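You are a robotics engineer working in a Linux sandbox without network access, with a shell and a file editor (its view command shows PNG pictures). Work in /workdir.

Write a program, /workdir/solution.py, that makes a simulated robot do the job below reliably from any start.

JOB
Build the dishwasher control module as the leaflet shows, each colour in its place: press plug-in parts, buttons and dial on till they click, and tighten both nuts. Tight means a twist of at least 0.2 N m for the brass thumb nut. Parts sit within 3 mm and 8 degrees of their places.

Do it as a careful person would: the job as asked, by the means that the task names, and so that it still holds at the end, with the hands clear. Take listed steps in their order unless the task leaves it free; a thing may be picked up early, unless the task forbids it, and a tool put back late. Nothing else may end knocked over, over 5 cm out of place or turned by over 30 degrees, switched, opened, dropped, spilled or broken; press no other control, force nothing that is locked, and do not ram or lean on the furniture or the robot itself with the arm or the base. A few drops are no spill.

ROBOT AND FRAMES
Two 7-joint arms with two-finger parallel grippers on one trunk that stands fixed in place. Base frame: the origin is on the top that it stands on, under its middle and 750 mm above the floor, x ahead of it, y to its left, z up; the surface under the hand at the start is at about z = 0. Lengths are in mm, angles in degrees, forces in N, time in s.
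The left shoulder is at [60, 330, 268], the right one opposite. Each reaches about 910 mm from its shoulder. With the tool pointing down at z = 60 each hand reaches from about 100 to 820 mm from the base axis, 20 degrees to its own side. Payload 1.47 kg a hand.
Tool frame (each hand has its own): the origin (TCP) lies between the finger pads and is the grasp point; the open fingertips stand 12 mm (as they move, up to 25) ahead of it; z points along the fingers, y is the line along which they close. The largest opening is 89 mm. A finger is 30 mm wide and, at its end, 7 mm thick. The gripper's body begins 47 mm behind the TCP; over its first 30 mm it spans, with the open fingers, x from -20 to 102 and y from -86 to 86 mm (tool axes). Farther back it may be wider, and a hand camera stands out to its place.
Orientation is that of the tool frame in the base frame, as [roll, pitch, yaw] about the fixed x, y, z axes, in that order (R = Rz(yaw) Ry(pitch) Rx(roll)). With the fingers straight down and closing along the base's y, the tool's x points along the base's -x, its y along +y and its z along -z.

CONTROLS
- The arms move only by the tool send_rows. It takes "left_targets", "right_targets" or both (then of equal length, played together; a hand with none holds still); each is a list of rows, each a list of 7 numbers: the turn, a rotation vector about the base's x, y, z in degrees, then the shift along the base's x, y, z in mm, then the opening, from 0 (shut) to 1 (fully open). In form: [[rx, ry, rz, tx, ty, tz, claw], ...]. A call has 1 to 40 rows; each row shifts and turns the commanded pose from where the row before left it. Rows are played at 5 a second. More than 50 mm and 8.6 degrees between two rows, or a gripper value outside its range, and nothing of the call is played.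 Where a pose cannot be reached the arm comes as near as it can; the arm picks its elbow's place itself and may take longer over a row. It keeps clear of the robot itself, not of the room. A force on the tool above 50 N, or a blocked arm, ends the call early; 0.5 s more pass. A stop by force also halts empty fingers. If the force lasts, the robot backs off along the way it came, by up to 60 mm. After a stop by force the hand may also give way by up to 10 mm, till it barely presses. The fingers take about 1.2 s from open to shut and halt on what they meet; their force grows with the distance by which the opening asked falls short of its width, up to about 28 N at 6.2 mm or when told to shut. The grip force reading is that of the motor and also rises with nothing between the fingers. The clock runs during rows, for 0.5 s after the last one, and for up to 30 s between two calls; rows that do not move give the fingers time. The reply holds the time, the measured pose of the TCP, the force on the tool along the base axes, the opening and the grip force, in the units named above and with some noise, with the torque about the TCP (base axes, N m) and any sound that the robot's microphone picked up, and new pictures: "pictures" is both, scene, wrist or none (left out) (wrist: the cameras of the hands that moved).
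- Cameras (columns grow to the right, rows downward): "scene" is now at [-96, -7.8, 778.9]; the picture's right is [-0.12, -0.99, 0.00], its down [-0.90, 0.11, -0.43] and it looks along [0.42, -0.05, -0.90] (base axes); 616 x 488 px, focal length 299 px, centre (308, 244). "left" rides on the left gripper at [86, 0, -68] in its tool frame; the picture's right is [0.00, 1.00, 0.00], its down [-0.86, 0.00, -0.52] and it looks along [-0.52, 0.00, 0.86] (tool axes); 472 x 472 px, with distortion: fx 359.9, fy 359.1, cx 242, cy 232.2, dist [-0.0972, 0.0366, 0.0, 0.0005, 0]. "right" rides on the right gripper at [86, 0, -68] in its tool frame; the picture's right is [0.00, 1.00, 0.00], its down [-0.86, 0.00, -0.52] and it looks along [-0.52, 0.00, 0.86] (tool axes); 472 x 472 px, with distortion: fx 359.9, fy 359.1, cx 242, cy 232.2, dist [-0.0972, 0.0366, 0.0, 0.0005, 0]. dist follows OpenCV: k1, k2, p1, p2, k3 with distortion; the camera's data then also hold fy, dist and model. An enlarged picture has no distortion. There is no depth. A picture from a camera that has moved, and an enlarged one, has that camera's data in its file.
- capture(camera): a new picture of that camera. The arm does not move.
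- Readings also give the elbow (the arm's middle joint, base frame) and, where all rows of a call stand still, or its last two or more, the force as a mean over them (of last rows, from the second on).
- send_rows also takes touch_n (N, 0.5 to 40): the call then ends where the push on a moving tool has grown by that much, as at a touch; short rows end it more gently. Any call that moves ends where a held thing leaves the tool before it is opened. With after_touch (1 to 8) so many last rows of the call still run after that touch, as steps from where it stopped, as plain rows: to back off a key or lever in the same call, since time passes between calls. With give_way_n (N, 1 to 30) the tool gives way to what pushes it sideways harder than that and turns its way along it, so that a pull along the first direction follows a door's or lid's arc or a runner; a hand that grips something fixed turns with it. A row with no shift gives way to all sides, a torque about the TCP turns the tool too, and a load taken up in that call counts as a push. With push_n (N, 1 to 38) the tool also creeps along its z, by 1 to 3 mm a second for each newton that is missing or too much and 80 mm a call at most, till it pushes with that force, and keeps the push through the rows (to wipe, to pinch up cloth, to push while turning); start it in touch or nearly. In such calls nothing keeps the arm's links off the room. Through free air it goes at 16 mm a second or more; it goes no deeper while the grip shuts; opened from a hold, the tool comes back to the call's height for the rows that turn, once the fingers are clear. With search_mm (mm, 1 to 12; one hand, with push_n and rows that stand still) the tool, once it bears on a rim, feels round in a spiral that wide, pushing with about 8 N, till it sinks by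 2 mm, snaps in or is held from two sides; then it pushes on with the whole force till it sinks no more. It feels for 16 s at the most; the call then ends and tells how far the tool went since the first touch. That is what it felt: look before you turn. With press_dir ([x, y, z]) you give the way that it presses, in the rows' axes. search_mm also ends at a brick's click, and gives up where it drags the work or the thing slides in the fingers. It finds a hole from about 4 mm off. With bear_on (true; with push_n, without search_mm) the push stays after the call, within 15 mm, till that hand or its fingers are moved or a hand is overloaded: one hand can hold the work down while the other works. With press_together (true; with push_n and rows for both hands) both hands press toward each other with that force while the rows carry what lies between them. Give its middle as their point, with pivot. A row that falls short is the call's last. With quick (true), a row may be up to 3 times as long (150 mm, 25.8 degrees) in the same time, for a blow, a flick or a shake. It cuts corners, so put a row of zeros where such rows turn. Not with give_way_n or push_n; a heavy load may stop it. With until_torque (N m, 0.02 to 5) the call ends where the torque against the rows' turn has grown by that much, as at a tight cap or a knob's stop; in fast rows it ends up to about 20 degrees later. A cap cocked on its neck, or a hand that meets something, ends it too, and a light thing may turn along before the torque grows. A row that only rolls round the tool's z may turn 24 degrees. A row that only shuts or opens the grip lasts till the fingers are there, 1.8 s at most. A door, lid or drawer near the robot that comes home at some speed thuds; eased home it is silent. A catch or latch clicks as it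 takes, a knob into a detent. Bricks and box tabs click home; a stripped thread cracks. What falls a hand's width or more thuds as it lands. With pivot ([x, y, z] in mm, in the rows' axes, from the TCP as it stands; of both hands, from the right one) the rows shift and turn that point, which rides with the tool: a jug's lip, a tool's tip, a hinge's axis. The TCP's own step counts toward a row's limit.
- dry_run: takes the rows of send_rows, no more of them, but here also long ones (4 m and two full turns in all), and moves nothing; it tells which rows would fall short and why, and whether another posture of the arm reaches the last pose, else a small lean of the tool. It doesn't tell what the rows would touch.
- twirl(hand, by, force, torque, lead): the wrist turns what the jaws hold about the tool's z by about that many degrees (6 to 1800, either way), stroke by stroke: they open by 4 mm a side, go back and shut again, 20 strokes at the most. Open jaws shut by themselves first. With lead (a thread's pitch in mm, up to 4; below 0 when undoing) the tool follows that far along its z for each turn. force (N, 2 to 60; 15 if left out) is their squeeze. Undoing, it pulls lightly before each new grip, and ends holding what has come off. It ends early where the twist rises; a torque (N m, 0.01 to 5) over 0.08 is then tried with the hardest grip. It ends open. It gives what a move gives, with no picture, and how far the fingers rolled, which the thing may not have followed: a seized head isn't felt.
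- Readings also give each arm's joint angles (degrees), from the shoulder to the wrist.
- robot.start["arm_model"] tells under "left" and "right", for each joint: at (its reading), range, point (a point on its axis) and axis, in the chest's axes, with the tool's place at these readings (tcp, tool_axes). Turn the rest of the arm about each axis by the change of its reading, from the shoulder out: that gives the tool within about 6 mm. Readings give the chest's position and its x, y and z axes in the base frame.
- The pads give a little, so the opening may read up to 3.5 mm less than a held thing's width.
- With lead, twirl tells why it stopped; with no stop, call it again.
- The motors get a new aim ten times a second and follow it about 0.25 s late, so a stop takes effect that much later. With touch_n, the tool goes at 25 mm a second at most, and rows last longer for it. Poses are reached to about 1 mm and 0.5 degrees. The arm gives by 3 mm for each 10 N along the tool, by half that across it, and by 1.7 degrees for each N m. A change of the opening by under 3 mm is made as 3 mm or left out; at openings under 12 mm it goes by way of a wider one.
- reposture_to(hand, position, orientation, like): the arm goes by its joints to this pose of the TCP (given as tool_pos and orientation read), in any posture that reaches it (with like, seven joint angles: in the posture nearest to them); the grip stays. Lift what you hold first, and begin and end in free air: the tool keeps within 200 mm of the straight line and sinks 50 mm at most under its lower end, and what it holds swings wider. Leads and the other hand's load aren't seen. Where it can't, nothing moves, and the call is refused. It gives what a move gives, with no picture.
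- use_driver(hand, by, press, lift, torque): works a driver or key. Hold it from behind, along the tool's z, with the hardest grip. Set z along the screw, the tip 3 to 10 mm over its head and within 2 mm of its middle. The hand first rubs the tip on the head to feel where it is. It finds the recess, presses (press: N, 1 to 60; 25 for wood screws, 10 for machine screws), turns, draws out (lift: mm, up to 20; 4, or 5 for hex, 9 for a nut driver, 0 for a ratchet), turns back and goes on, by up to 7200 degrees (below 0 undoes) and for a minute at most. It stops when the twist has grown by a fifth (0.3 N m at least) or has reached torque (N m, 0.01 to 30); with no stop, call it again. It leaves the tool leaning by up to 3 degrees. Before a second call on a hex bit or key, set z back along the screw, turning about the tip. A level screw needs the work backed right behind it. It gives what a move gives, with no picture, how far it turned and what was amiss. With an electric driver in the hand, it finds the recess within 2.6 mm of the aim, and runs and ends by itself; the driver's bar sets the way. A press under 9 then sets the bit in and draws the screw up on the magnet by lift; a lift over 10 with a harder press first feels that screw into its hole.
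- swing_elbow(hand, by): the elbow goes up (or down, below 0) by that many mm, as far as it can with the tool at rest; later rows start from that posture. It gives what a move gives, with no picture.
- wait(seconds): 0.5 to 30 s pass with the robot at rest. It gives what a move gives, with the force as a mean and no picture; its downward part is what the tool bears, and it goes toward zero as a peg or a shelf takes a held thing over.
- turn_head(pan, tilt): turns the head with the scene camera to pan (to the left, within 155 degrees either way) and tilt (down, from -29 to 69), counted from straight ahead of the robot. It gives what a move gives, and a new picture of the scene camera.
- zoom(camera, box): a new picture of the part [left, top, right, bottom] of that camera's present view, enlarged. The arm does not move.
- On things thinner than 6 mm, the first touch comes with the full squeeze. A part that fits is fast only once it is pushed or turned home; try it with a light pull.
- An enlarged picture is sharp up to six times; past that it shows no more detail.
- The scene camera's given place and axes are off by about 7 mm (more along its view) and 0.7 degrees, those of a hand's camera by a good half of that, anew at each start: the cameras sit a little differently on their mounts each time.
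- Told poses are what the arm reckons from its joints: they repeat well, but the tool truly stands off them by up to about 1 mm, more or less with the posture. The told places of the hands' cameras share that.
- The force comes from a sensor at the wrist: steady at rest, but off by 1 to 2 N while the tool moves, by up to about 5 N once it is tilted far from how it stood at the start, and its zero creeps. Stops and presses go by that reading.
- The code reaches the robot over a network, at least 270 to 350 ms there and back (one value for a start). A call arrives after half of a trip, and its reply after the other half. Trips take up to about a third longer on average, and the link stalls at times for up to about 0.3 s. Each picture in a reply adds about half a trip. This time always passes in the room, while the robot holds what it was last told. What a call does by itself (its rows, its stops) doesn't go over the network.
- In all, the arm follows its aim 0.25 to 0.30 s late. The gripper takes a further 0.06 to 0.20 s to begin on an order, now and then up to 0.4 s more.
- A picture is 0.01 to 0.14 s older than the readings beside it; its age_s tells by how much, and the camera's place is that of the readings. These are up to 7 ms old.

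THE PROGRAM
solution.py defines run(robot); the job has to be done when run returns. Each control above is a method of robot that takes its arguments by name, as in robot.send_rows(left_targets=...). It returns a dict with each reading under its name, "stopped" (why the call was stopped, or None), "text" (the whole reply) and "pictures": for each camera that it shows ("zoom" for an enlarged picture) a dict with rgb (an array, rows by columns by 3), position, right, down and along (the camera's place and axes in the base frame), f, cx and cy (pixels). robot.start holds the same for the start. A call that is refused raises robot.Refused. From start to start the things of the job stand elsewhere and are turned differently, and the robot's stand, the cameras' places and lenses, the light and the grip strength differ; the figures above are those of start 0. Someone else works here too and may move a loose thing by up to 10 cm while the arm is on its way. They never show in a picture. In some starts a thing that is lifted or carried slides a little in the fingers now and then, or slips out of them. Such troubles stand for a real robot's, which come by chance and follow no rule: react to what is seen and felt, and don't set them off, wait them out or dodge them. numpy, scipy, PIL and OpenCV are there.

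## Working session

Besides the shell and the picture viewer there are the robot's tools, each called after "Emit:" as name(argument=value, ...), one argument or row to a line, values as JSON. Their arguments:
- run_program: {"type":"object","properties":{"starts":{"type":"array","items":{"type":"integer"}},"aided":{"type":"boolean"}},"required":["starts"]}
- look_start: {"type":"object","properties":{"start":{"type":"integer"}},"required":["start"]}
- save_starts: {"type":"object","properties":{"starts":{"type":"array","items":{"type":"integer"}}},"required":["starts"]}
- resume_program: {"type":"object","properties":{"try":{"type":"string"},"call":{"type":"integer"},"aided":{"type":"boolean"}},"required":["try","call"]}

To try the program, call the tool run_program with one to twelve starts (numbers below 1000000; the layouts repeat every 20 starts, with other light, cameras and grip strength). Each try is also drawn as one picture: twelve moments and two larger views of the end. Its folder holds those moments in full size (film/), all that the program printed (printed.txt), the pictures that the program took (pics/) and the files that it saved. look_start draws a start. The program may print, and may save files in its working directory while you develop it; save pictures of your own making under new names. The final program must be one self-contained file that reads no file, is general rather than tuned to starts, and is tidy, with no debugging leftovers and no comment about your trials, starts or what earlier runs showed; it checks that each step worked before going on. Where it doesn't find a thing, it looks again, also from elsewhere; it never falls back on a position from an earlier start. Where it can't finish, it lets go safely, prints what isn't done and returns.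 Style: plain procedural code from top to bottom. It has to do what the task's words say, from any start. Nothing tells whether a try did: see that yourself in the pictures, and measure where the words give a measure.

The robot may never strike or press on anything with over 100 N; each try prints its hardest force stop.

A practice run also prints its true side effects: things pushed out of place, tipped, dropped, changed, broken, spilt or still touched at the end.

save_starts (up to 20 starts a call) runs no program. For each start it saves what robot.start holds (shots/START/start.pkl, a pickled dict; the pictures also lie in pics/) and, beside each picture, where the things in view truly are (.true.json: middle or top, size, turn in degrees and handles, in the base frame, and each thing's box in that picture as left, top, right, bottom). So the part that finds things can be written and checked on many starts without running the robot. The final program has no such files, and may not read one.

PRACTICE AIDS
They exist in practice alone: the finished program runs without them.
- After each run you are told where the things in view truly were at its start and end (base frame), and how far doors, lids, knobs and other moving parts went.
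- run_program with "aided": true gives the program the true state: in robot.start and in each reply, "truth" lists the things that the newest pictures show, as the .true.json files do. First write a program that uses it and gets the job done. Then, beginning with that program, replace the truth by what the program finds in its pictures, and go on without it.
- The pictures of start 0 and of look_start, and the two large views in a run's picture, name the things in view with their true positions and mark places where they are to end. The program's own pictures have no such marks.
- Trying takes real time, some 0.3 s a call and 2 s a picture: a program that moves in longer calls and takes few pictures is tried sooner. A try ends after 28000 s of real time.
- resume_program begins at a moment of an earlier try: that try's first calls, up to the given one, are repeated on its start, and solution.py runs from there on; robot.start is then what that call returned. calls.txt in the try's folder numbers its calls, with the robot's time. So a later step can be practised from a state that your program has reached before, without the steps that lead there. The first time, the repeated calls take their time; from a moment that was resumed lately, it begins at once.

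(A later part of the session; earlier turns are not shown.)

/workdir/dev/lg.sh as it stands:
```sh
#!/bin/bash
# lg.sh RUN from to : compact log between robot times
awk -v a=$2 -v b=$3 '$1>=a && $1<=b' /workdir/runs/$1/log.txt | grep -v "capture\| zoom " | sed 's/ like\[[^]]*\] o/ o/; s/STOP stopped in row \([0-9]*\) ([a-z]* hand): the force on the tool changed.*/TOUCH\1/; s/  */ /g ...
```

Emit:
run_program(
  starts=[75,45,2034,2001,2022,2003],
  aided=true,
)

```text
start 75: the program ran to its end; ended at 424 s after 293 calls; force stops 0; side effects: none; picture: runs/026_start75/film.png
truly, at the start (base frame, mm): control housing middle [200.0, -141.0, 30.0], turned -170.0 degrees; green circuit board middle [201.0, 240.0, 30.0], turned -90.0 degrees; control fascia middle [209.0, -505.0, 29.0], turned -90.0 degrees; plug-in relay middle [299.0, 240.0, 19.0], turned -90.0 degrees; round board fuse middle [335.0, 202.0, 14.0], turned 178.0 degrees; timer display middle [347.0, 336.0, 19.0], turned -90.0 degrees; board buzzer middle [347.0, 270.0, 17.0], turned -90.0 degrees; white coding plug middle [319.0, 163.0, 14.0], turned -173.0 degrees; blue coding plug middle [421.0, 257.0, 6.0], turned 83.0 degrees; yellow coding plug middle [347.0, 176.0, 17.0], turned -90.0 degrees; brass thumb nut middle [353.0, -286.0, 8.0], turned 36.0 degrees; blue button cap middle [411.0, -540.0, 9.0], turned 82.0 degrees; red button cap middle [310.0, -630.0, 15.0], turned -84.0 degrees; green button cap middle [331.0, -338.0, 7.0], turned 34.0 degrees; cycle dial middle [353.0, -605.0, 17.0], turned -90.0 degrees; control module leaflet middle [524.0, -106.0, 133.0], turned -83.0 degrees
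truly, at the end (base frame, mm): control housing middle [200.0, -141.0, 30.0], turned -170.0 degrees; green circuit board middle [199.0, -142.0, 40.0], turned -171.0 degrees; control fascia middle [209.0, -505.0, 29.0], turned -90.0 degrees; plug-in relay middle [299.0, 240.0, 19.0], turned -90.0 degrees; round board fuse middle [335.0, 201.0, 14.0], turned -90.0 degrees; timer display middle [347.0, 336.0, 19.0], turned -90.0 degrees; white coding plug middle [319.0, 163.0, 14.0], turned -173.0 degrees; blue coding plug middle [421.0, 257.0, 6.0], turned 83.0 degrees; yellow coding plug middle [347.0, 176.0, 17.0], turned -90.0 degrees; brass thumb nut middle [353.0, -286.0, 8.0], turned 36.0 degrees; brass thumb nut middle [363.0, -431.0, 16.0], turned -178.0 degrees; blue button cap middle [411.0, -540.0, 9.0], turned 82.0 degrees; white button cap middle [315.0, -427.0, 15.0], turned -90.0 degrees; red button cap middle [310.0, -630.0, 15.0], turned -84.0 degrees; green button cap middle [331.0, -338.0, 7.0], turned 34.0 degrees; cycle dial middle [353.0, -605.0, 17.0], turned -90.0 degrees
297 Setback: the board didn't go down over the studs

start 45: the program ran to its end; ended at 267 s after 145 calls; force stops 0; side effects: none; picture: runs/026_start45/film.png
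truly, at the start (base frame, mm): control housing middle [274.0, -156.0, 30.0], turned 171.0 degrees; green circuit board middle [236.0, 287.0, 30.0], turned -91.0 degrees; control fascia middle [259.0, -470.0, 29.0], turned -90.0 degrees; plug-in relay middle [350.0, 456.0, 8.0], turned 92.0 degrees; plug-in relay middle [328.0, 350.0, 16.0], turned 84.0 degrees; plug-in relay middle [354.0, 284.0, 16.0], turned 92.0 degrees; round board fuse middle [330.0, 216.0, 14.0], turned 106.0 degrees; round board fuse middle [333.0, 183.0, 17.0], turned -91.0 degrees; timer display middle [383.0, 382.0, 19.0], turned -91.0 degrees; board buzzer middle [400.0, 328.0, 17.0], turned 36.0 degrees; white coding plug middle [381.0, 178.0, 17.0], turned -91.0 degrees; blue coding plug middle [382.0, 266.0, 17.0], turned -91.0 degrees; yellow coding plug middle [378.0, 209.0, 14.0], turned -85.0 degrees; brass thumb nut middle [404.0, -350.0, 16.0], turned -25.0 degrees; brass thumb nut middle [405.0, -436.0, 16.0], turned -90.0 degrees; control module leaflet middle [561.0, -55.0, 133.0], turned -90.0 degrees
truly, at the end (base frame, mm): control housing middle [274.0, -156.0, 30.0], turned 171.0 degrees; green circuit board middle [274.0, -156.0, 40.0], turned 171.0 degrees; control fascia middle [259.0, -470.0, 29.0], turned -90.0 degrees; plug-in relay middle [350.0, 456.0, 8.0], turned 92.0 degrees; plug-in relay middle [328.0, 350.0, 16.0], turned 84.0 degrees; plug-in relay middle [354.0, 284.0, 16.0], turned 92.0 degrees; round board fuse middle [329.0, 217.0, 14.0], turned 136.0 degrees; round board fuse middle [333.0, 183.0, 17.0], turned -91.0 degrees; timer display middle [383.0, 382.0, 19.0], turned -91.0 degrees; board buzzer middle [400.0, 328.0, 17.0], turned 36.0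 degrees; white coding plug middle [381.0, 178.0, 17.0], turned -91.0 degrees; blue coding plug middle [382.0, 266.0, 17.0], turned -91.0 degrees; yellow coding plug middle [378.0, 209.0, 14.0], turned -85.0 degrees; control module leaflet middle [561.0, -55.0, 133.0], turned -90.0 degrees; fascia parts board middle [305.0, -470.0, 6.0], turned -90.0 degrees; spray bottle middle [617.0, -324.0, 135.0], turned -15.0 degrees

start 2034: the program ran to its end; ended at 281 s after 136 calls; force stops 0; side effects: none; picture: runs/026_start2034/film.png
truly, at the start (base frame, mm): control housing middle [177.0, 38.0, 30.0], turned 99.0 degrees; green circuit board middle [201.0, 440.0, 30.0], turned -90.0 degrees; control fascia middle [225.0, -305.0, 29.0], turned -86.0 degrees; plug-in relay middle [336.0, 615.0, 8.0], turned -135.0 degrees; plug-in relay middle [299.0, 492.0, 19.0], turned -90.0 degrees; plug-in relay middle [316.0, 425.0, 16.0], turned 75.0 degrees; round board fuse middle [301.0, 374.0, 14.0], turned -50.0 degrees; round board fuse middle [354.0, 403.0, 14.0], turned 180.0 degrees; timer display middle [347.0, 536.0, 19.0], turned -90.0 degrees; board buzzer middle [347.0, 470.0, 17.0], turned -90.0 degrees; white coding plug middle [314.0, 340.0, 14.0], turned -6.0 degrees; blue coding plug middle [484.0, 413.0, 6.0], turned -114.0 degrees; yellow coding plug middle [347.0, 376.0, 17.0], turned -90.0 degrees; control module leaflet middle [551.0, 87.0, 133.0], turned -91.0 degrees; spray bottle middle [578.0, -187.0, 135.0], turned -16.0 degrees; dish sponge middle [585.0, 458.0, 16.0]
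truly, at the end (base frame, mm): control housing middle [177.0, 38.0, 30.0], turned 99.0 degrees; green circuit board middle [178.0, 38.0, 40.0], turned 99.0 degrees; control fascia middle [225.0, -305.0, 29.0], turned -86.0 degrees; timer display middle [347.0, 536.0, 19.0], turned -90.0 degrees; brass thumb nut middle [327.0, -270.0, 16.0], turned 155.0 degrees; blue button cap middle [337.0, -376.0, 15.0], turned -86.0 degrees; white button cap middle [376.0, -218.0, 15.0], turned -173.0 degrees; red button cap middle [381.0, -415.0, 15.0], turned -90.0 degrees; green button cap middle [363.0, -175.0, 15.0], turned 180.0 degrees; cycle dial middle [379.0, -333.0, 17.0], turned -136.0 degrees; fascia parts board middle [271.0, -302.0, 6.0], turned -86.0 degrees; control module leaflet middle [551.0, 87.0, 133.0], turned -91.0 degrees; relay parts board middle [255.0, 440.0, 6.0], turned -90.0 degrees
truly, parts that move: spray bottle trigger turns from 0 (shut) to 20 (open) degrees: -0 at the start, -0 to -0 on the way, -0 at the end

start 2001: the program ran to its end; ended at 593 s after 333 calls; force stops 0; side effects: none; picture: runs/026_start2001/film.png
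truly, at the start (base frame, mm): control housing middle [258.0, -117.0, 30.0], turned -17.0 degrees; green circuit board middle [222.0, 297.0, 30.0], turned -89.0 degrees; control fascia middle [269.0, -463.0, 29.0], turned -93.0 degrees; plug-in relay middle [318.0, 352.0, 19.0], turned -89.0 degrees; plug-in relay middle [312.0, 288.0, 16.0], turned 79.0 degrees; round board fuse middle [321.0, 248.0, 17.0], turned -89.0 degrees; round board fuse middle [322.0, 196.0, 17.0], turned -89.0 degrees; timer display middle [365.0, 397.0, 19.0], turned -89.0 degrees; board buzzer middle [367.0, 331.0, 17.0], turned -89.0 degrees; white coding plug middle [370.0, 193.0, 17.0], turned -89.0 degrees; blue coding plug middle [349.0, 272.0, 14.0], turned 61.0 degrees; yellow coding plug middle [369.0, 237.0, 17.0], turned -89.0 degrees; brass thumb nut middle [420.0, -376.0, 16.0], turned -93.0 degrees; brass thumb nut middle [384.0, -455.0, 16.0], turned -9.0 degrees; green button cap middle [409.0, -299.0, 7.0], turned 47.0 degrees; cycle dial middle [412.0, -554.0, 17.0], turned -91.0 degrees
truly, at the end (base frame, mm): control housing middle [258.0, -117.0, 30.0], turned -17.0 degrees; green circuit board middle [258.0, -117.0, 40.0], turned -17.0 degrees; control fascia middle [269.0, -463.0, 29.0], turned -93.0 degrees; plug-in relay middle [318.0, 352.0, 19.0], turned -89.0 degrees; plug-in relay middle [314.0, 285.0, 16.0], turned 79.0 degrees; round board fuse middle [321.0, 248.0, 17.0], turned -89.0 degrees; round board fuse middle [427.0, 363.0, 6.0], turned -14.0 degrees; timer display middle [365.0, 397.0, 19.0], turned -89.0 degrees; board buzzer middle [367.0, 331.0, 17.0], turned -89.0 degrees; white coding plug middle [409.0, 80.0, 9.0], turned 71.0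 degrees; blue coding plug middle [349.0, 272.0, 14.0], turned 61.0 degrees; yellow coding plug middle [369.0, 237.0, 17.0], turned -89.0 degrees; brass thumb nut middle [420.0, -376.0, 16.0], turned -93.0 degrees; brass thumb nut middle [384.0, -455.0, 16.0], turned -9.0 degrees; white button cap middle [379.0, -392.0, 15.0], turned -93.0 degrees; red button cap middle [373.0, -495.0, 15.0], turned -93.0 degrees
192 Setback: the board slipped out of the fingers

start 2022: the program ran to its end; ended at 222 s after 125 calls; force stops 0; side effects: none; picture: runs/026_start2022/film.png
truly, at the start (base frame, mm): control housing middle [247.0, -158.0, 30.0], turned -175.0 degrees; green circuit board middle [251.0, 290.0, 30.0], turned -90.0 degrees; control fascia middle [274.0, -471.0, 29.0], turned -93.0 degrees; plug-in relay middle [349.0, 394.0, 19.0], turned -90.0 degrees; plug-in relay middle [397.0, 359.0, 16.0], turned -48.0 degrees; plug-in relay middle [356.0, 282.0, 16.0], turned -155.0 degrees; round board fuse middle [349.0, 238.0, 17.0], turned -90.0 degrees; round board fuse middle [365.0, 173.0, 14.0], turned 161.0 degrees; timer display middle [321.0, 477.0, 11.0], turned -83.0 degrees; board buzzer middle [397.0, 320.0, 17.0], turned -90.0 degrees; white coding plug middle [397.0, 182.0, 17.0], turned -90.0 degrees; blue coding plug middle [475.0, 312.0, 6.0], turned 163.0 degrees; yellow coding plug middle [397.0, 226.0, 17.0], turned -90.0 degrees; brass thumb nut middle [426.0, -479.0, 16.0], turned 0.0 degrees; green button cap middle [427.0, -283.0, 7.0], turned 135.0 degrees; cycle dial middle [412.0, -580.0, 17.0], turned -93.0 degrees
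truly, at the end (base frame, mm): control housing middle [247.0, -158.0, 30.0], turned -175.0 degrees; green circuit board middle [247.0, -158.0, 40.0], turned -175.0 degrees; control fascia middle [274.0, -471.0, 29.0], turned -93.0 degrees; brass thumb nut middle [425.0, -432.0, 16.0], turned 85.0 degrees; brass thumb nut middle [426.0, -479.0, 16.0], turned 0.0 degrees; blue button cap middle [375.0, -556.0, 15.0], turned -93.0 degrees; white button cap middle [240.0, -301.0, 7.0], turned -98.0 degrees; red button cap middle [372.0, -522.0, 15.0], turned -7.0 degrees; green button cap middle [427.0, -283.0, 7.0], turned 135.0 degrees; cycle dial middle [412.0, -580.0, 17.0], turned -93.0 degrees; control module leaflet middle [561.0, -51.0, 133.0], turned -90.0 degrees; fascia parts board middle [320.0, -474.0, 6.0], turned -93.0 degrees; spray bottle middle [565.0, -352.0, 135.0], turned -10.0 degrees

start 2003: the program ran to its end; ended at 221 s after 110 calls; force stops 0; side effects: none; picture: runs/026_start2003/film.png
truly, at the start (base frame, mm): control housing middle [218.0, -85.0, 30.0], turned -93.0 degrees; green circuit board middle [251.0, 290.0, 30.0], turned -90.0 degrees; control fascia middle [259.0, -455.0, 29.0], turned -90.0 degrees; plug-in relay middle [314.0, 463.0, 8.0], turned 164.0 degrees; plug-in relay middle [349.0, 342.0, 19.0], turned -90.0 degrees; plug-in relay middle [477.0, 303.0, 8.0], turned -97.0 degrees; round board fuse middle [333.0, 252.0, 14.0], turned 28.0 degrees; round board fuse middle [371.0, 198.0, 14.0], turned 118.0 degrees; timer display middle [386.0, 381.0, 19.0], turned 83.0 degrees; board buzzer middle [397.0, 320.0, 17.0], turned -90.0 degrees; white coding plug middle [379.0, 173.0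, 14.0], turned -178.0 degrees; yellow coding plug middle [346.0, 171.0, 14.0], turned -162.0 degrees; brass thumb nut middle [428.0, -231.0, 8.0], turned 119.0 degrees; brass thumb nut middle [404.0, -329.0, 16.0], turned -87.0 degrees; blue button cap middle [399.0, -480.0, 15.0], turned -176.0 degrees; white button cap middle [359.0, -415.0, 15.0], turned -39.0 degrees
truly, at the end (base frame, mm): control housing middle [218.0, -85.0, 30.0], turned -93.0 degrees; green circuit board middle [218.0, -86.0, 40.0], turned -93.0 degrees; control fascia middle [259.0, -455.0, 29.0], turned -90.0 degrees; plug-in relay middle [477.0, 303.0, 8.0], turned -97.0 degrees; round board fuse middle [370.0, 198.0, 14.0], turned -175.0 degrees; white coding plug middle [379.0, 173.0, 14.0], turned -178.0 degrees; blue coding plug middle [143.0, 271.0, 6.0], turned -146.0 degrees; yellow coding plug middle [346.0, 171.0, 14.0], turned -162.0 degrees; brass thumb nut middle [428.0, -231.0, 8.0], turned 119.0 degrees; brass thumb nut middle [404.0, -329.0, 16.0], turned -87.0 degrees; blue button cap middle [399.0, -480.0, 15.0], turned -176.0 degrees; white button cap middle [359.0, -415.0, 15.0], turned -39.0 degrees; red button cap middle [446.0, -438.0, 7.0], turned -163.0 degrees; green button cap middle [406.0, -406.0, 15.0], turned -159.0 degrees; cycle dial middle [403.0, -555.0, 17.0], turned -90.0 degrees; control module leaflet middle [576.0, -42.0, 133.0], turned -90.0 degrees
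```

```bash
cd /workdir; for s in 75 45 2034 2001 2022 2003; do echo "== $s"; grep -E "take_stock|PRINT|Traceback" runs/026_start$s/log.txt | cut -c1-220; grep -c identify runs/026_start$s/log.txt; done
```

```text
== 75
  182.2     take_stock missing [] doubtful [] (61.2s)
  297.3 PRINT Setback: the board didn't go down over the studs
  355.2     take_stock missing [] doubtful [] (14.5s)
19
== 45
  213.4     take_stock missing [] doubtful [] (79.1s)
34
== 2034
  218.7     take_stock missing [] doubtful [] (83.9s)
39
== 2001
  159.4     take_stock missing [] doubtful [] (53.7s)
  192.0 PRINT Setback: the board slipped out of the fingers
  520.5     take_stock missing ['relay', 'dial'] doubtful [('dial', array([ 411.9, -553. ,   17.1])), ('white cap', array([ 387.9, -610.9,   19.3]))] (189.3s)
149
== 2022
  170.3     take_stock missing [] doubtful [] (52.5s)
17
== 2003
  171.3     take_stock missing [] doubtful [] (58.1s)
18
```

```bash
cd /workdir; dev/lg.sh 026_start75 170 424 190 | head -150
```

```text
 175.0 #76 r repo 0 [ 424.2 -600.7 329.8] az0 t36.0 j[-47. -23. 1. 134. 35. 49. -65.] o 88.8 
 175.0 identify [ 410 -542] -> blue cap q0.56 [ 408.6 -541.8 8.9] yaw94.1 lean89.7
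 179.4 #78 r repo 0 [ 229.5 -660.2 340.3] az-60 t0.1 j[-65. -21. 2. 119. 1. 82. -3.] o 88.8 
 182.2 #79 l repo 0 [300. 268.8 319.4] az0 t28.0 j[ 23. -74. 0. 159. -11. 69. 25.] o 88.8 
 182.2 identify [126 300] -> None
 182.2 identify [130 312] -> None
 182.2 identify [338 198] -> fuse q0.65 [335.2 201.2 14. ] yaw90.0 lean90.2
 182.2 take_stock missing [] doubtful []
 182.2 dry ok
 182.2 dry ok
 182.2 dry ok
 182.2 dry ok
 182.2 dry ok
 182.2 dry ok
 182.2 dry ok
 182.2 dry ok
 182.2 dry ok
 182.2 dry ok
 182.2 dry ok
 182.2 dry ok
 182.2 plan_grip board cost 26.1 right fit gap8 [201.2 239. 43.7] az0 t0.0
 194.8 #83 l repo 0 [229.9 659.9 339.9] az60 t0.0 j[-64. -21. 2. 119. 0. 82. -3.] o 88.8 
 194.8 dry ok
 194.8 dry ok
 194.8 dry ok
 194.8 dry ok
 194.8 dry ok
 194.8 dry ok
 194.8 dry ok
 194.8 dry ok
 194.8 dry ok
 194.8 dry ok
 194.8 dry ok
 194.8 dry ok
 194.8 dry ok
 194.8 dry ok
 194.8 dry ok
 194.8 dry ok
 194.8 dry ok
 194.8 dry ok
 194.8 dry ok
 194.8 dry ok
 194.8 dry ok
 194.8 dry ok
 194.8 dry NO
 194.8 dry ok
 194.8 dry ok
 194.8 plan_grip board cost 26.6 right fit gap8 [207.6 239.1 45.3] az0 t-15.0
 194.8 dry ok
 194.8 dry ok
 208.3 #84 r repo 0 [ 209.1 -187.9 244.1] az-80 t14.9 j[ 50. -47. 4. 151. -8. 86. 134.] o 88.8 
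 208.3 measure_unit [ 200.5 -141.8 -0. ] yaw-169.9 lean0.0
 208.3 dry ok
 208.3 dry ok
 208.3 dry ok
 208.3 dry ok
 208.3 dry ok
 208.3 dry ok
 208.3 dry ok
 208.3 dry ok
 208.3 dry ok
 208.3 dry ok
 208.3 dry ok
 208.3 dry ok
 208.3 plan_grip board cost 23.7 right fit gap8 [207.6 239.1 45.3] az0 t-15.0
 216.7 #87 r repo 0 [207.1 239.4 130.4] az1 t-15.0 j[71. 32. -0. 89. 16. 65. 63.] o 88.8 
 216.7 look_again board q0.55 [202.5 240.5 8.4] yaw-89.6 lean0.3
 216.7 dry ok
 216.7 dry ok
 216.7 dry ok
 216.7 dry ok
 216.7 dry ok
 216.7 dry ok
 216.7 dry ok
 216.7 dry ok
 216.7 dry ok
 216.7 dry ok
 216.7 dry ok
 216.7 dry ok
 216.7 plan_grip board cost 22.2 right fit gap8 [209. 240.4 44.9] az0 t-15.1
 224.0 #89 r send 1 [207.6 239.1 130.5] az0 t-15.0 F[0.2, -0.1, 0.3] o 50.0 
 225.7 #90 r send 4 [208.8 240.5 76.9] az0 t-15.1 F[0.3, -0.5, 0.2] o 50.0 
 227.9 #91 r send 7 {touch_n: 4} [209. 240.8 51. ] az0 t-15.1 F[0.4, -0.3, 0.3] o 50.0 
 229.6 #92 r send 4 {touch_n: 4} [209.6 239.9 44.5] az-0 t-15.4 F[0.3, -0.2, 0.1] o 50.0 
 231.3 #93 r send 1 [209.7 240. 44.8] az-0 t-15.4 F[0.4, -0.9, 0.1] o 34.0 
 233.0 #94 r send 4 {touch_n: 9} [209.1 239.6 54.4] az-0 t-15.4 F[0.1, -0.1, -2.1] o 34.0 
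 234.9 #95 r send 5 [209.5 239.7 129.7] az0 t-15.4 F[0.3, -0.8, -1.7] Tz-0.03 o 34.0 
 234.9 dry ok
 234.9 dry ok
 238.7 #96 r repo 0 [ 201.5 -149.1 139.4] az-80 t-14.8 j[ 4. -68. 39. 173. 52. 75. 84.] o 34.0 
 238.7 check_hold board q0.52 [-0.9 -0.2 -0.1 -0. 0.3 -0.5] slid q0.53 [-0.9 -0.2 -0.2 -0.1 0.5 -0.6]
 238.7 seated_tool [ 201.8 -149.7 54.1] az-80 t-15.3
 241.5 #98 r send 4 [ 202.6 -149.5 105.8] az-80 t-15.3 F[0.3, 0.2, -1.9] o 34.0 
 241.5 seated_tool [ 201.8 -149.7 54.1] az-80 t-15.3
 242.8 #99 r send 2 [ 200.9 -149.8 100.7] az-81 t-15.6 F[0.3, 0.2, -2.0] o 34.0 
 242.8 seated_tool [ 201.8 -149.7 54.1] az-80 t-15.3
 250.7 #100 r send 35 {touch_n: 5} [ 201.2 -149.5 99.3] az-81 t-15.6 F[-0.1, 0.0, -1.9] o 34.0 
 250.7 check_hold board q0.54 [0.7 0. 0. 0. 0. 0. ] slid q0.54 [0.8 0. 0. 0. 0.1 0. ]
 250.7 seated_tool [ 201.7 -149. 54.3] az-80 t-15.3
 250.7 seated_tool [ 201.7 -149. 54.3] az-80 t-15.3
 259.2 #102 r send 34 {touch_n: 5} [ 201.2 -149.5 99.3] az-81 t-15.6 F[0.0, 0.0, -1.8] o 34.0 
 259.2 check_hold board q0.54 [ 0.1 -0. -0. -0. 0. 0. ] slid q0.54 [ 0.1 -0. -0. -0. 0.1 0. ]
 259.2 seated_tool [ 201.7 -149. 54.3] az-80 t-15.4
 262.0 #104 r send 30 {push_n: 5} [ 200.8 -149.1 92.7] az-80 t-15.7 F[1.3, -0.6, -2.2] o 34.0 
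 262.0 seated_tool [ 201.7 -149. 54.3] az-80 t-15.4
 268.9 #105 r send 30 {touch_n: 5} [ 200.8 -149.1 92.3] az-80 t-15.7 F[0.6, -0.4, -2.0] o 34.0 
 268.9 check_hold board q0.56 [-0.1 -0.2 0. -0.1 0. 0. ] slid q0.56 [-0.1 -0.2 0.1 -0.1 0.1 0. ]
 268.9 seated_tool [ 201.4 -149.2 54.3] az-80 t-15.4
 270.8 #107 r send 30 {push_n: 5} [ 200.8 -149.1 92.3] az-80 t-15.7 F[0.5, -0.4, -1.8] o 34.0 
 270.8 seated_tool [ 201.4 -149.2 54.3] az-80 t-15.4
 277.5 #108 r send 29 {touch_n: 5} [ 200.8 -149.1 92.3] az-80 t-15.7 F[0.4, -0.3, -1.9] o 34.0 
 277.5 check_hold board q0.55 [-0. -0.1 0. 0.1 0. 0. ] slid q0.55 [-0. -0.1 0.1 0.1 0. 0. ]
 277.5 seated_tool [ 201.4 -149.2 54.3] az-80 t-15.4
 279.3 #110 r send 30 {push_n: 5} [ 200.7 -149. 91.6] az-80 t-15.7 F[0.8, -0.3, -1.7] o 34.0 
 279.3 seated_tool [ 201.4 -149.2 54.3] az-80 t-15.4
 286.0 #111 r send 29 {touch_n: 5} [ 200.7 -149. 91.6] az-80 t-15.7 F[0.7, -0.2, -1.8] o 34.0 
 286.0 check_hold board q0.55 [ 0.4 0. -0. 0. 0. 0. ] slid q0.55 [ 0.4 0. -0. 0. 0. 0. ]
 286.0 seated_tool [ 201.4 -148.9 54.4] az-80 t-15.5
 287.9 #113 r send 30 {push_n: 5} [ 200.8 -149.1 90.9] az-80 t-15.7 F[0.5, -0.2, -1.8] o 34.0 
 287.9 seated_tool [ 201.4 -148.9 54.4] az-80 t-15.5
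 294.4 #114 r send 28 {touch_n: 5} [ 200.8 -149.1 90.9] az-80 t-15.7 F[0.5, -0.2, -1.9] o 34.0 
 294.4 check_hold board q0.55 [-0.3 0.1 -0. -0. 0. 0. ] slid q0.55 [-0.3 0.1 -0.1 -0. 0. 0. ]
 294.4 seated_tool [ 201.5 -149.2 54.3] az-80 t-15.5
 294.4 seated_tool [ 201.5 -149.2 54.3] az-80 t-15.5
 294.4 seated_tool [ 201.5 -149.2 54.3] az-80 t-15.5
 297.3 #116 r send 6 [ 201.3 -149. 139. ] az-80 t-15.0 F[0.2, -0.4, -1.8] o 34.0 
 297.3 PRINT Setback: the board didnt go down over the studs
 297.3 == ROUND (board, 0, 0, 18)
 297.3 dry ok
 297.3 dry ok
 297.3 plan_setting_down cost 4.4 [208.6 238.8 51.1] az-0 t-15.5
 300.8 #117 r repo 0 [208.4 239.2 135.4] az0 t-15.3 j[71. 32. -1. 89. 16. 66. 63.] o 34.0 
 302.5 #118 r send 4 [208.7 238.1 81.2] az-0 t-15.4 F[0.6, 0.0, -1.8] Tz-0.04 o 34.0 
 305.2 #119 r send 9 {touch_n: 4} [208.9 238.8 51.4] az-0 t-15.7 F[0.2, -0.4, -2.1] o 34.0 
 308.1 #120 r send 14 {touch_n: 2} [209.2 239.5 44.9] az0 t-15.5 F[0.1, -0.3, -1.9] o 34.0 TOUCH10
 309.6 #121 r send 1 [209.2 239.5 45. ] az0 t-15.5 F[0.2, -0.5, 0.0] o 44.4 
 311.5 #122 r send 5 [209.3 239.1 129.5] az0 t-15.5 F[0.1, -0.3, -0.1] o 44.4 
 313.2 #123 r send 4 [209.1 239.6 174.3] az0 t-15.5 F[0.1, -0.3, -0.2] o 44.4 
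 315.9 #124 r repo 0 [ 294.3 -150.9 264.9] az1 t5.6 j[ 27. -51. -1. 157. 19. 61. 18.] o 44.4 
 318.7 #125 r repo 0 [ 379.2 -540.2 330. ] az-0 t36.2 j[-47. -40. 2. 146. 34. 52. -61.] o 44.4 
 320.6 #126 r send 1 [ 379.4 -539.8 329.9] az-0 t36.2 F[0.5, -0.1, 0.0] o 88.8 
 323.5 #128 r repo 0 [ 379.3 -319.5 329.9] az0 t35.9 j[ 3. -63. 0. 160. -2. 47. 4.] o 88.8 
 326.5 #130 r repo 0 [379.9 -99.1 329.5] az-0 t35.8 j[ 46. -36. 2. 143. -32. 52. 63.] o 88.8 
 328.6 #132 r repo 0 [ 255.1 -100.1 319.6] az0 t28.3 j[ 64. -48. 4. 147. -24. 70. 72.] o 88.8 
 331.5 #134 r repo 0 [ 254.9 -320.5 319.4] az-0 t28.0 j[ 5. -89. 0. 162. -2. 79. 6.] o 88.8 
 334.7 #136 r repo 0 [ 255.4 -540.9 319.4] az0 t28.1 j[-64. -52. -2. 149. 25. 72. -71.] o 88.8 
 337.8 #138 r repo 0 [ 230.1 -659.9 340.2] az-60 t-0.1 j[-65. -21. 2. 119. 1. 82. -3.] o 88.8 
 341.0 #139 l repo 0 [379.1 119.8 329.2] az0 t36.2 j[ 46. -40. -0. 146. -33. 52. 61.] o 88.8 
 343.9 #141 l repo 0 [379.9 330.1 329.3] az-0 t35.9 j[ 0. -62. -0. 160. 0. 47. -0.] o 88.8 
 346.8 #143 l repo 0 [379.3 560.2 329.5] az0 t36.0 j[-46. -36. -1. 143. 32. 52. -63.] o 88.8 
```

```bash
cd /workdir; dev/lg.sh 026_start2001 150 600 150 | grep -v "dry " | grep -v "> None" | grep -v " repo " | head -90; grep identify runs/026_start2001/log.txt | grep None | awk '{print $1,$3,$4,$5}' | tr '\n' ';' | cut -c1-3000
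```

```text
 154.3 identify [ 408 -298] -> green cap q0.88 [ 408.8 -298.2 6.4] yaw-0.0 lean0.2
 154.3 identify [ 420 -376] -> nut q0.57 [ 420.6 -375.3 15.6] yaw0.0 lean0.3
 159.4 identify [ 414 -554] -> dial q0.68 [ 412.1 -553.7 17. ] yaw0.0 lean1.5
 159.4 take_stock missing [] doubtful []
 159.4 plan_grip board cost 20.7 right fit gap8 [227.7 297.7 44.5] az2 t-15.0
 168.2 measure_unit [ 257.3 -116.7 0. ] yaw-16.8 lean0.0
 168.2 plan_grip board cost 19.0 right fit gap8 [227.7 297.7 44.5] az2 t-15.0
 174.8 look_again board q0.61 [221.8 297.5 9.2] yaw-88.7 lean0.2
 174.8 plan_grip board cost 18.1 right fit gap8 [228.1 297.7 45.8] az1 t-14.9
 179.6 #85 r send 1 [227.6 297.8 129.3] az2 t-15.1 F[-0.2, 0.4, 0.0] o 50.0 
 181.2 #86 r send 4 [227.9 298.1 78.1] az1 t-14.5 F[-0.1, 0.3, 0.3] o 50.0 
 183.5 #87 r send 7 {touch_n: 4} [228.1 297.3 51.9] az1 t-15.2 F[0.1, 0.3, 0.3] o 50.0 
 185.2 #88 r send 4 {touch_n: 4} [228.2 297. 45.5] az1 t-14.5 F[-0.2, 0.2, -0.1] o 50.0 
 186.8 #89 r send 1 [228.3 297.2 45.5] az1 t-14.5 F[0.5, 0.3, 1.9] Tz0.06 o 34.0 
 188.5 #90 r send 4 {touch_n: 9} [227.9 296.8 55.2] az1 t-14.5 F[-0.1, 0.3, -1.9] o 34.0 
 190.2 #91 r send 4 [229. 297.6 130.8] az1 t-14.5 F[-0.1, 0.1, -2.1] o 34.0 
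 192.0 #92 reposture_to EXC Setback the board slipped out of the fingers {position: array([ 259., -110., 139.]), like: array([ 52., -15., 0., 147., -6
 192.0 at [[273. 214.7 157.7] az17 t-14.3] stopped (right hand): the held thing left the tool; the commanded pose is now the measured one None
 192.0 PRINT Setback: the board slipped out of the fingers
 192.0 == ROUND (board, 0, 0, 18)
 194.4 #93 r send 6 [268. 216.2 257.1] az17 t-14.7 F[-0.3, 0.2, 0.0] o 0.0 
 201.9 #96 r send 1 [ 379.7 -540.1 329.5] az-0 t36.0 F[-0.1, -0.2, 0.0] o 88.7 
 235.2 surety unit 0.69 0.69 [ 257.5 -116.4 0.7] yaw-16.8 lean0.0
 235.2 surety unit 0.25 0.25 [ 269.6 -468.5 2.9] yaw86.4 lean0.0
 235.2 surety unit 0.34 0.34 [ 793.9 -525.7 2.5] yaw89.7 lean0.0
 235.2 find_large unit [ 257.5 -116.4 0.7] yaw-16.8 lean0.0
 235.2 surety board 0.50 0.50 [249.5 248.3 12.3] yaw-87.1 lean0.0
 235.2 surety board 0.70 0.70 [248.3 248. 17.3] yaw-87.0 lean7.4
 235.2 find_large board [248.3 248. 17.3] yaw-87.0 lean7.4
 235.2 surety fascia 0.76 0.76 [ 268.8 -463.3 9.1] yaw-93.5 lean0.0
 235.2 surety fascia 0.58 0.32 [ 259.8 -120.5 -1.3] yaw163.2 lean0.0
 235.2 surety fascia 0.42 0.42 [ 771.6 -506.9 2.5] yaw-90.2 lean0.0
 235.2 find_large fascia [ 268.8 -463.3 9.1] yaw-93.5 lean0.0
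 260.9 identify [348 272] -> blue plug q0.80 [349.5 273.4 14.1] yaw61.3 lean90.1
 260.9 identify [316 352] -> relay q0.68 [318. 353.2 19.1] yaw90.3 lean0.8
 260.9 identify [318 246] -> fuse q0.75 [321.5 249.6 17.1] yaw-0.0 lean0.8
 269.9 identify [356 474] -> relay q0.85 [356.9 474.9 8. ] yaw46.3 lean91.3
 274.5 identify [366 410] -> display q0.85 [364.5 397.3 19.4] yaw91.8 lean0.6
 274.5 identify [368 332] -> buzzer q0.87 [365.6 331.2 17.3] yaw1.0 lean7.2
 274.5 identify [370 236] -> yellow plug q0.77 [369.6 237.4 17. ] yaw91.7 lean0.5
 274.5 identify [426 364] -> fuse q0.73 [426.8 364.2 6. ] yaw-14.5 lean89.8
 286.0 identify [ 380 -392] -> white cap q0.88 [ 379.1 -390.9 14.6] yaw-0.0 lean0.1
 286.0 identify [ 422 -378] -> nut q0.64 [ 420.7 -375.5 15.5] yaw-0.0 lean0.3
 286.0 identify [ 408 -300] -> green cap q0.94 [ 408.7 -298.4 6.5] yaw-0.0 lean0.7
 292.9 identify [ 380 -592] -> blue cap q0.83 [ 380.2 -590.4 14.6] yaw0.0 lean0.1
 292.9 identify [ 384 -456] -> nut q0.60 [ 384. -454. 15.4] yaw-0.0 lean0.3
 292.9 identify [ 374 -496] -> red cap q0.71 [ 373.1 -494.8 14.5] yaw0.0 lean0.2
 292.9 identify [ 414 -556] -> dial q0.53 [ 411.9 -553. 17.1] yaw0.0 lean0.8
 319.9 identify [410 80] -> white plug q0.65 [409.4 80.4 10.4] yaw71.7 lean6.2
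 359.4 identify [ 392 -606] -> white cap q0.48 [ 387.9 -610.9 19.3] yaw-1.8 lean99.0
 393.5 identify [372 432] -> nut q0.54 [364.9 428.9 27.1] yaw6.3 lean105.1
 520.5 take_stock missing [relay, dial] doubtful [(dial, array([ 411.9, -553. , 17.1])), (white cap, array([ 387.9, -610.9, 19.3]))]
 520.5 plan_grip board cost 12.1 right fit gap8 [250.3 248.7 54.4] az3 t-7.7
 552.9 measure_unit [ 257.5 -116.8 -0. ] yaw-16.8 lean0.0
 552.9 plan_grip board cost 10.1 right fit gap8 [250.3 248.7 54.4] az3 t-7.7
 559.2 look_again board q0.61 [249.9 247.9 18.4] yaw-87.5 lean7.7
 559.2 plan_grip board cost 9.3 right fit gap8 [251.8 248.6 55.5] az3 t-7.4
 563.8 #285 r send 1 [250.2 248.5 139.2] az3 t-7.7 F[-0.3, 0.1, 0.2] o 50.0 
 565.5 #286 r send 4 [251.4 248.3 87.2] az3 t-7.1 F[-0.3, 0.1, 0.3] o 50.0 
 567.8 #287 r send 7 {touch_n: 4} [252.4 248.8 62.4] az3 t-7.6 F[-0.1, 0.3, 0.0] o 50.0 
 569.4 #288 r send 4 {touch_n: 4} [252.2 248. 55. ] az3 t-7.1 F[-0.1, 0.2, 0.1] o 50.0 
 571.1 #289 r send 1 [252.3 248.3 55.3] az3 t-7.2 F[-0.4, 0.2, 0.2] o 34.0 
 572.7 #290 r send 4 {touch_n: 9} [252.2 248. 65.1] az3 t-7.3 F[-0.3, 0.3, -2.0] o 34.0 
 574.6 #291 r send 5 [252.1 248.4 139.9] az3 t-7.3 F[-0.1, 0.3, -1.8] o 34.0 
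 577.5 check_hold board q0.31 [ 0.3 -0.1 0. -0.2 -0.8 -0. ] slid q0.60 [ 0.4 0.1 3.1 -0.1 -0. 0.1]
 577.5 seated_tool [ 259.8 -109.4 57.4] az73 t-15.0
 579.9 #294 r send 4 [ 260.1 -109.5 108.9] az73 t-15.1 F[-0.1, 0.0, -2.1] o 34.0 
 579.9 seated_tool [ 259.8 -109.4 57.4] az73 t-15.0
 581.1 #295 r send 2 [ 260.2 -109.5 104.1] az73 t-14.9 F[-0.1, 0.2, -2.0] o 34.0 
 581.1 seated_tool [ 259.8 -109.4 57.4] az73 t-15.0
 588.5 #296 r send 35 {touch_n: 5} [ 260.2 -109. 58.7] az73 t-14.8 F[-0.3, 0.3, -0.8] o 34.0 TOUCH33
 588.5 check_hold board q0.59 [-0.3 0.1 0.1 -0.1 0. 0. ] slid q0.59 [-0.3 0.1 0.1 -0.1 -0. 0.1]
 588.5 seated_tool [ 259.8 -109.1 57.3] az73 t-15.0
 590.7 #298 r send 1 [ 260.1 -109. 58.5] az73 t-15.3 F[-0.1, 0.0, 0.1] o 46.4 
 590.7 add_to_unit DONE (board, 0, 0, 18) clicked False
 592.6 #299 r send 5 [ 259.7 -109.7 143.1] az73 t-15.3 F[-0.2, 0.2, 0.0] o 46.4 
 592.6 == ROUND (relay, -72, 42, 22)
260.9 [316 288] ->;260.9 [316 276] ->;292.9 [ 424 -574];306.8 [174 154] ->;306.8 [318 162] ->;313.7 [312 300] ->;313.7 [328 278] ->;313.7 [310 318] ->;313.7 [328 290] ->;319.9 [518 190] ->;329.0 [ 46 -540];329.0 [ 48 -552];329.0 [ 34 -540];329.0 [ 66 -562];329.0 [ 60 -550];329.0 [ 72 -574];329.0 [ 36 -552];329.0 [ 60 -574];329.0 [ 84 -560];329.0 [ 70 -586];329.0 [ 84 -574];350.8 [ 204 -322];354.8 [ 434 -396];359.4 [ 426 -598];359.4 [ 390 -478];359.4 [ 412 -572];372.5 [320 150] ->;372.5 [188 154] ->;372.5 [160 156] ->;372.5 [330 162] ->;383.0 [128 306] ->;383.0 [310 332] ->;383.0 [322 332] ->;383.0 [314 232] ->;383.0 [336 342] ->;383.0 [330 234] ->;383.0 [154 430] ->;393.5 [390 436] ->;400.1 [560 182] ->;407.4 [ 72 -544];407.4 [ 200 -598];407.4 [ 42 -564];407.4 [ 22 -524];407.4 [ 86 -548];407.4 [ 340 -600];407.4 [ 188 -596];407.4 [ 58 -538];407.4 [ 348 -492];407.4 [ 340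 -588];407.4 [ 34 -510];407.4 [ 348 -480];407.4 [ 348 -442];407.4 [ 98 -698];407.4 [ 346 -504];407.4 [ 344 -520];407.4 [ 348 -456];407.4 [ 48 -576];407.4 [ 348 -430];407.4 [ 348 -468];407.4 [ 340 -576];407.4 [ 212 -598];407.4 [ 342 -540];407.4 [ 62 -698];407.4 [ 342 -560];407.4 [ 82 -586];407.4 [ 22 -540];407.4 [ 34 -522];407.4 [ 44 -700];407.4 [ 328 -606];407.4 [ 224 -598];407.4 [ 74 -698];407.4 [ 14 -726];407.4 [ 298 -604];407.4 [ 32 -702];407.4 [ 316 -604];472.7 [ 216 -322];472.7 [ 132 -330];472.7 [ 350 -418];472.7 [ 130 -348];472.7 [ 350 -406];472.7 [ 126 -360];485.7 [ 66 -30];490.0 [ 442 -386];490.0 [ 422 -400];490.0 [ 354 -354];490.0 [ 442 -366];490.0 [ 374 -424];490.0 [ 390 -408];490.0 [ 356 -334];490.0 [ 442 -350];490.0 [ 368 -332];490.0 [ 354 -366];490.0 [ 384 -334];490.0 [ 442 -338];490.0 [ 378 -412];490.0 [ 398 -334];490.0 [ 424 -334];490.0 [ 352 -378];520.5 [ 426 -586];520.5 [ 432 -564];520.5 [ 410 -606];520.5 [ 356 -604];520.5 [ 428 -610];520.5 [ 396 -602];520.5 [ 414 -584];520.5 [ 402 -470];520.5 [ 428 -542];520.5 [ 384 -512];520.5 [ 368 -606];520.5 [ 372 -474];520.5 [ 396 -552];520.5 [ 358 -508];520.5 [ 406 -594];520.5 [ 362 -464];
```

View /workdir/runs/026_start2001/film.png

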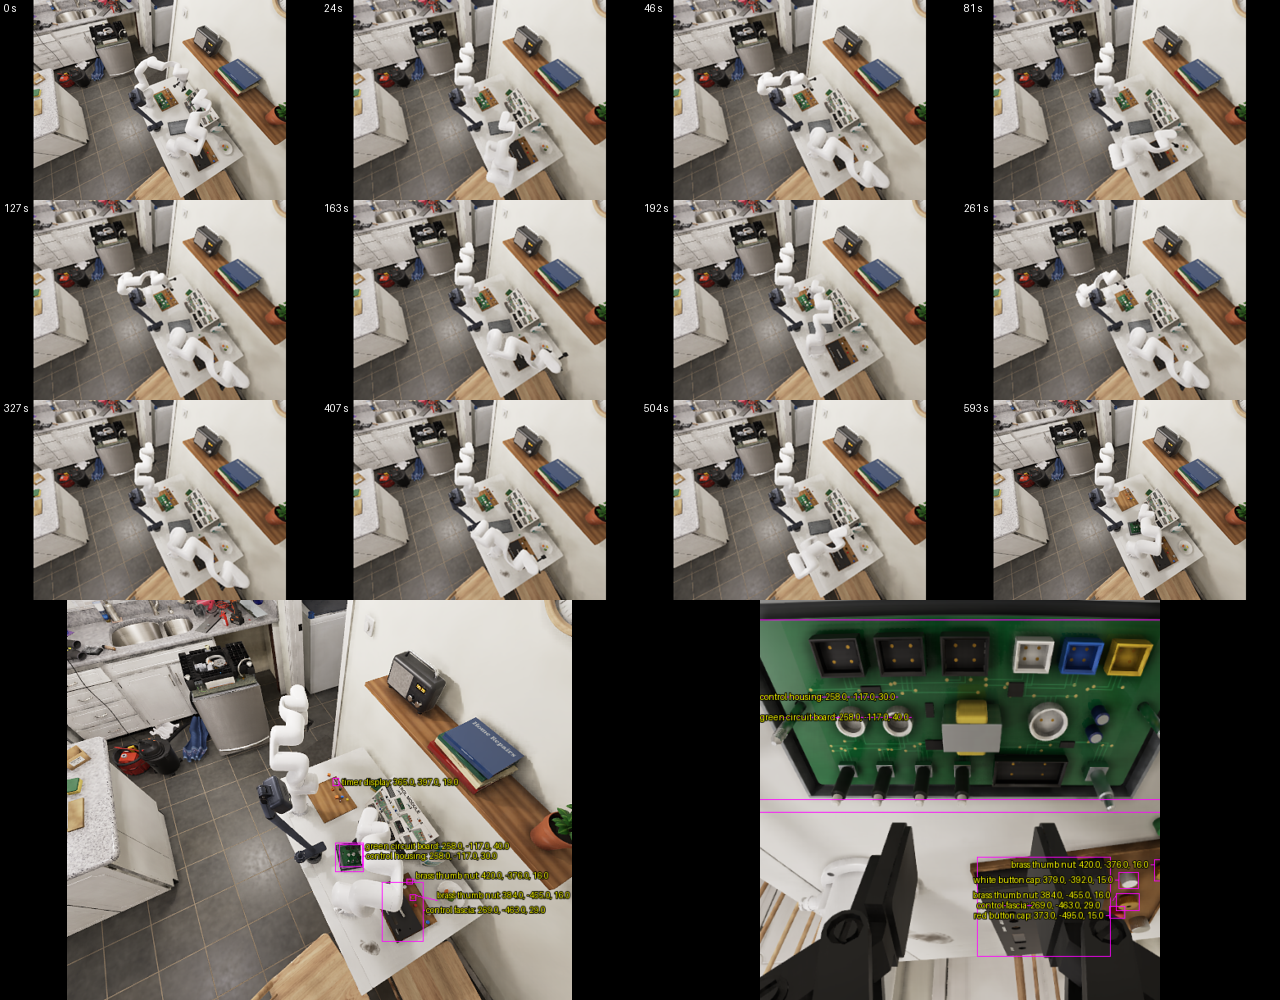

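```bash
cd /workdir; dev/lg.sh 026_start75 355 424 170 | grep -v "dry ok" | grep -v seated_tool | head -40; echo; grep -h "PRINT" runs/02[23]_start*/log.txt | sed 's/^ *[0-9.]* PRINT //' | sed 's/the \(white\|blue\|yellow\|red\|green\) /the /' | sort | uniq -c | sort -rn
```

```text
 355.2 #149 l repo 0 [255.2 119.2 320.5] az0 t28.0 j[ 62. -52. 3. 149. -23. 72. 69.] o 88.8 
 355.2 surety unit 0.64 0.64 [ 201.1 -142.4 0.2] yaw-169.9 lean0.0
 355.2 surety unit 0.26 0.26 [ 203.8 -513.1 0.4] yaw-89.5 lean0.0
 355.2 find_large unit [ 201.1 -142.4 0.2] yaw-169.9 lean0.0
 355.2 surety board 0.63 0.63 [200.8 238.9 7.5] yaw-89.8 lean0.0
 355.2 find_large board [200.8 238.9 7.5] yaw-89.8 lean0.0
 355.2 surety fascia 0.65 0.65 [ 207.7 -507.5 8.4] yaw-89.4 lean0.0
 355.2 surety fascia 0.55 0.29 [ 205.9 -136.9 2.6] yaw-170.0 lean0.0
 355.2 find_large fascia [ 207.7 -507.5 8.4] yaw-89.4 lean0.0
 355.2 take_stock missing [] doubtful []
 355.2 plan_grip board cost 32.7 left fit gap8 [207.3 238.9 44. ] az0 t-15.0
 376.6 #151 l repo 0 [ 209.1 -189.2 244. ] az-80 t15.0 j[ 71. 2. 3. 116. 2. 47. -8.] o 88.8 
 376.6 measure_unit [ 198.6 -142.1 -0. ] yaw-170.2 lean0.0
 376.6 plan_grip board cost 32.7 left fit gap8 [207.3 238.9 44. ] az0 t-15.0
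 385.3 #154 l repo 0 [207.2 238.8 129.2] az0 t-14.7 j[ 24. -46. 0. 169. 7. 70. 21.] o 88.8 
 385.3 look_again board q0.60 [200.9 239.2 8.5] yaw-89.8 lean0.2
 385.3 plan_grip board cost 32.3 left fit gap8 [207.4 239.1 45. ] az0 t-15.1
 392.9 #156 l send 1 [207.3 238.7 129.1] az0 t-15.0 F[-0.6, 0.2, -0.4] o 50.0 
 394.6 #157 l send 4 [207. 239.8 77.4] az0 t-15.1 F[-0.6, 0.1, -0.6] o 50.0 
 396.9 #158 l send 7 {touch_n: 4} [207.6 238.5 50.9] az-0 t-15.1 F[-0.6, 0.2, -0.5] o 50.0 
 398.4 #159 l send 3 {touch_n: 4} [207.3 239. 44.5] az0 t-15.0 F[-0.5, 0.3, -0.4] o 50.0 
 400.5 #160 l send 1 [207.3 238.9 44.6] az0 t-15.0 F[-1.0, 0.0, 0.5] Tz-0.1 o 34.0 
 402.2 #161 l send 4 {touch_n: 9} [207.8 238.9 54.8] az0 t-15.0 F[-0.5, 0.2, -2.8] o 34.0 
 404.1 #162 l send 5 [207.2 239. 129.8] az0 t-15.0 F[-0.6, 0.3, -2.5] o 34.0 
 406.6 #163 l repo 0 [202.9 44.1 134.2] az-40 t-14.5 j[ 56. -10. 4. 143. 6. 61. 16.] o 34.0 
 408.5 #164 l repo 0 [ 199.6 -149.3 138.7] az-80 t-15.0 j[ 72. 22. 2. 101. -2. 72. -5.] o 34.0 
 408.5 check_hold board q0.61 [-0.4 0.1 -0.2 0.2 0.2 -0.1] slid q0.61 [-0.3 0.1 -0.5 0.2 0.1 -0.1]
 411.0 #166 l send 4 [ 200.3 -147.8 106.7] az-80 t-15.0 F[-0.2, 0.2, -2.4] o 34.0 
 412.3 #167 l send 2 [ 199.7 -149. 99.5] az-80 t-15.3 F[-0.3, 0.4, -2.5] o 34.0 
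 419.4 #168 l send 35 {touch_n: 5} [ 199.7 -148.8 55.6] az-81 t-15.7 F[-0.2, 0.5, -2.5] Tz0.03 o 34.0 TOUCH31
 419.4 check_hold board q0.63 [ 0.8 0.2 0.1 -0.1 -0.2 0.1] slid q0.63 [ 0.8 0.2 0.2 -0.1 -0.1 0.1]
 421.6 #170 l send 1 [ 199.8 -149.3 55.1] az-81 t-15.7 F[-0.3, 0.0, -0.4] o 46.4 
 421.6 add_to_unit DONE (board, 0, 0, 18) clicked False
 423.5 #171 l send 5 [ 199.4 -149.5 140.3] az-81 t-15.4 F[-0.5, 0.5, -0.7] o 46.4 
 423.5 == ROUND (relay, -72, 42, 22)

     20 The module is built.
     19 Setback: the relay isn't where it was
     14 Setback: the seat of the plug can't be reached
     14 Setback: the seat of the dial can't be reached
     14 Setback: the plug wasn't found
      6 Setback: the fingers didn't get hold of the relay
      5 Setback: the plug isn't where it was
      5 Setback: the left hand didn't get where it was sent
      4 Setback: the left hand found no way
      3 Setback: the fingers didn't get hold of the plug
      2 Setback: the relay slipped out of the fingers
      2 Setback: the fuse slipped out of the fingers
      2 Setback: the fuse isn't where it was
      2 Setback: the dial slipped out of the fingers
      2 Setback: the cap slipped out of the fingers
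      2 Setback: the board didn't go down over the studs
      1 Setback: the right hand found no way
      1 Setback: the right hand didn't get where it was sent
      1 Setback: the plug slipped out of the fingers
      1 Setback: the nut slipped out of the fingers
      1 Setback: the fingers didn't get hold of the nut
      1 Setback: the fingers didn't get hold of the cap
      1 Setback: the fingers didn't get hold of the buzzer
      1 Setback: the fascia slipped out of the fingers
      1 Setback: the display can't be reached
      1 Setback: the dial can't be reached
      1 Setback: the buzzer slipped out of the fingers
      1 Setback: the buzzer isn't where it was
      1 Setback: the board slipped out of the fingers
      1 Not done: the relay isn't fitted; the fuse isn't fitted; the fuse isn't fitted; the buzzer isn't fitted; the display isn't fitted; the plug isn't fitted; the blue plug isn't fitted; the yellow plug isn't fitted; the fascia isn't fitted; the nut isn't fitted; the nut isn't fitted; the blue cap isn't fitted; the white cap isn't fitted; the red cap isn't fitted; the green cap isn't fitted; the dial isn't fitted
      1 Not done: the plug isn't fitted; the blue plug isn't fitted; the yellow plug isn't fitted; the fascia isn't fitted; the nut isn't fitted; the nut isn't fitted; the blue cap isn't fitted; the white cap isn't fitted; the red cap isn't fitted; the green cap isn't fitted; the dial isn't fitted
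      1 Not done: the dial isn't fitted
```

```bash
cd /workdir; for f in runs/02[23]_start*/log.txt; do n=$(grep -c PRINT $f); echo "$(basename $(dirname $f)) $(tail -1 $f | cut -c1-60) setbacks=$((n-1)) $(grep PRINT $f | grep -E "get where|seat|studs|no way|reached" | awk '{print $1}' | tr '\n' ' ')"; done
```

```text
022_start40  1700.3 PRINT The module is built. setbacks=1 
022_start42  1843.9 PRINT The module is built. setbacks=1 
022_start43  1395.7 PRINT Not done: the white plug isn't fitted; the blu setbacks=16 502.7 1083.8 1108.2 1133.3 1157.9 1182.7 1207.4 1232.1 1256.6 1281.1 1306.1 1330.1 1354.5 1378.9 
022_start44  1523.5 PRINT The module is built. setbacks=0 
022_start47  1686.7 PRINT The module is built. setbacks=1 
022_start49  1735.1 PRINT The module is built. setbacks=1 
022_start51  2540.5 PRINT Not done: the dial isn't fitted setbacks=18 2193.1 2218.6 2244.1 2271.3 2296.6 2321.7 2347.3 2373.0 2398.7 2424.4 2449.9 2475.6 2501.0 2526.6 
022_start53  2022.5 PRINT The module is built. setbacks=3 
022_start54  1677.4 PRINT The module is built. setbacks=1 981.5 
022_start55  1914.6 PRINT Not done: the relay isn't fitted; the fuse isn setbacks=20 328.3 
022_start56  2014.6 PRINT The module is built. setbacks=3 1285.0 
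022_start57  1473.1 PRINT The module is built. setbacks=0 
023_start41  1615.8 PRINT The module is built. setbacks=1 
023_start45  3612.6 PRINT The module is built. setbacks=9 1340.4 
023_start46  1545.0 PRINT The module is built. setbacks=0 
023_start48  1447.9 PRINT The module is built. setbacks=0 
023_start50  1676.9 PRINT The module is built. setbacks=0 
023_start52  1731.1 PRINT The module is built. setbacks=2 915.3 
023_start58  1894.3 PRINT The module is built. setbacks=1 
023_start59  1556.4 PRINT The module is built. setbacks=1 737.3 
023_start62  1989.1 PRINT The module is built. setbacks=4 1719.6 1876.9 
023_start63  2194.3 PRINT The module is built. setbacks=7 1253.6 1277.6 1302.1 
023_start71  1889.8 PRINT The module is built. setbacks=2 
023_start75  3755.3 == ROUND ('yellow plug', 84, 42, 22) setbacks=16 309.0 418.5 575.1 1924.3 
```

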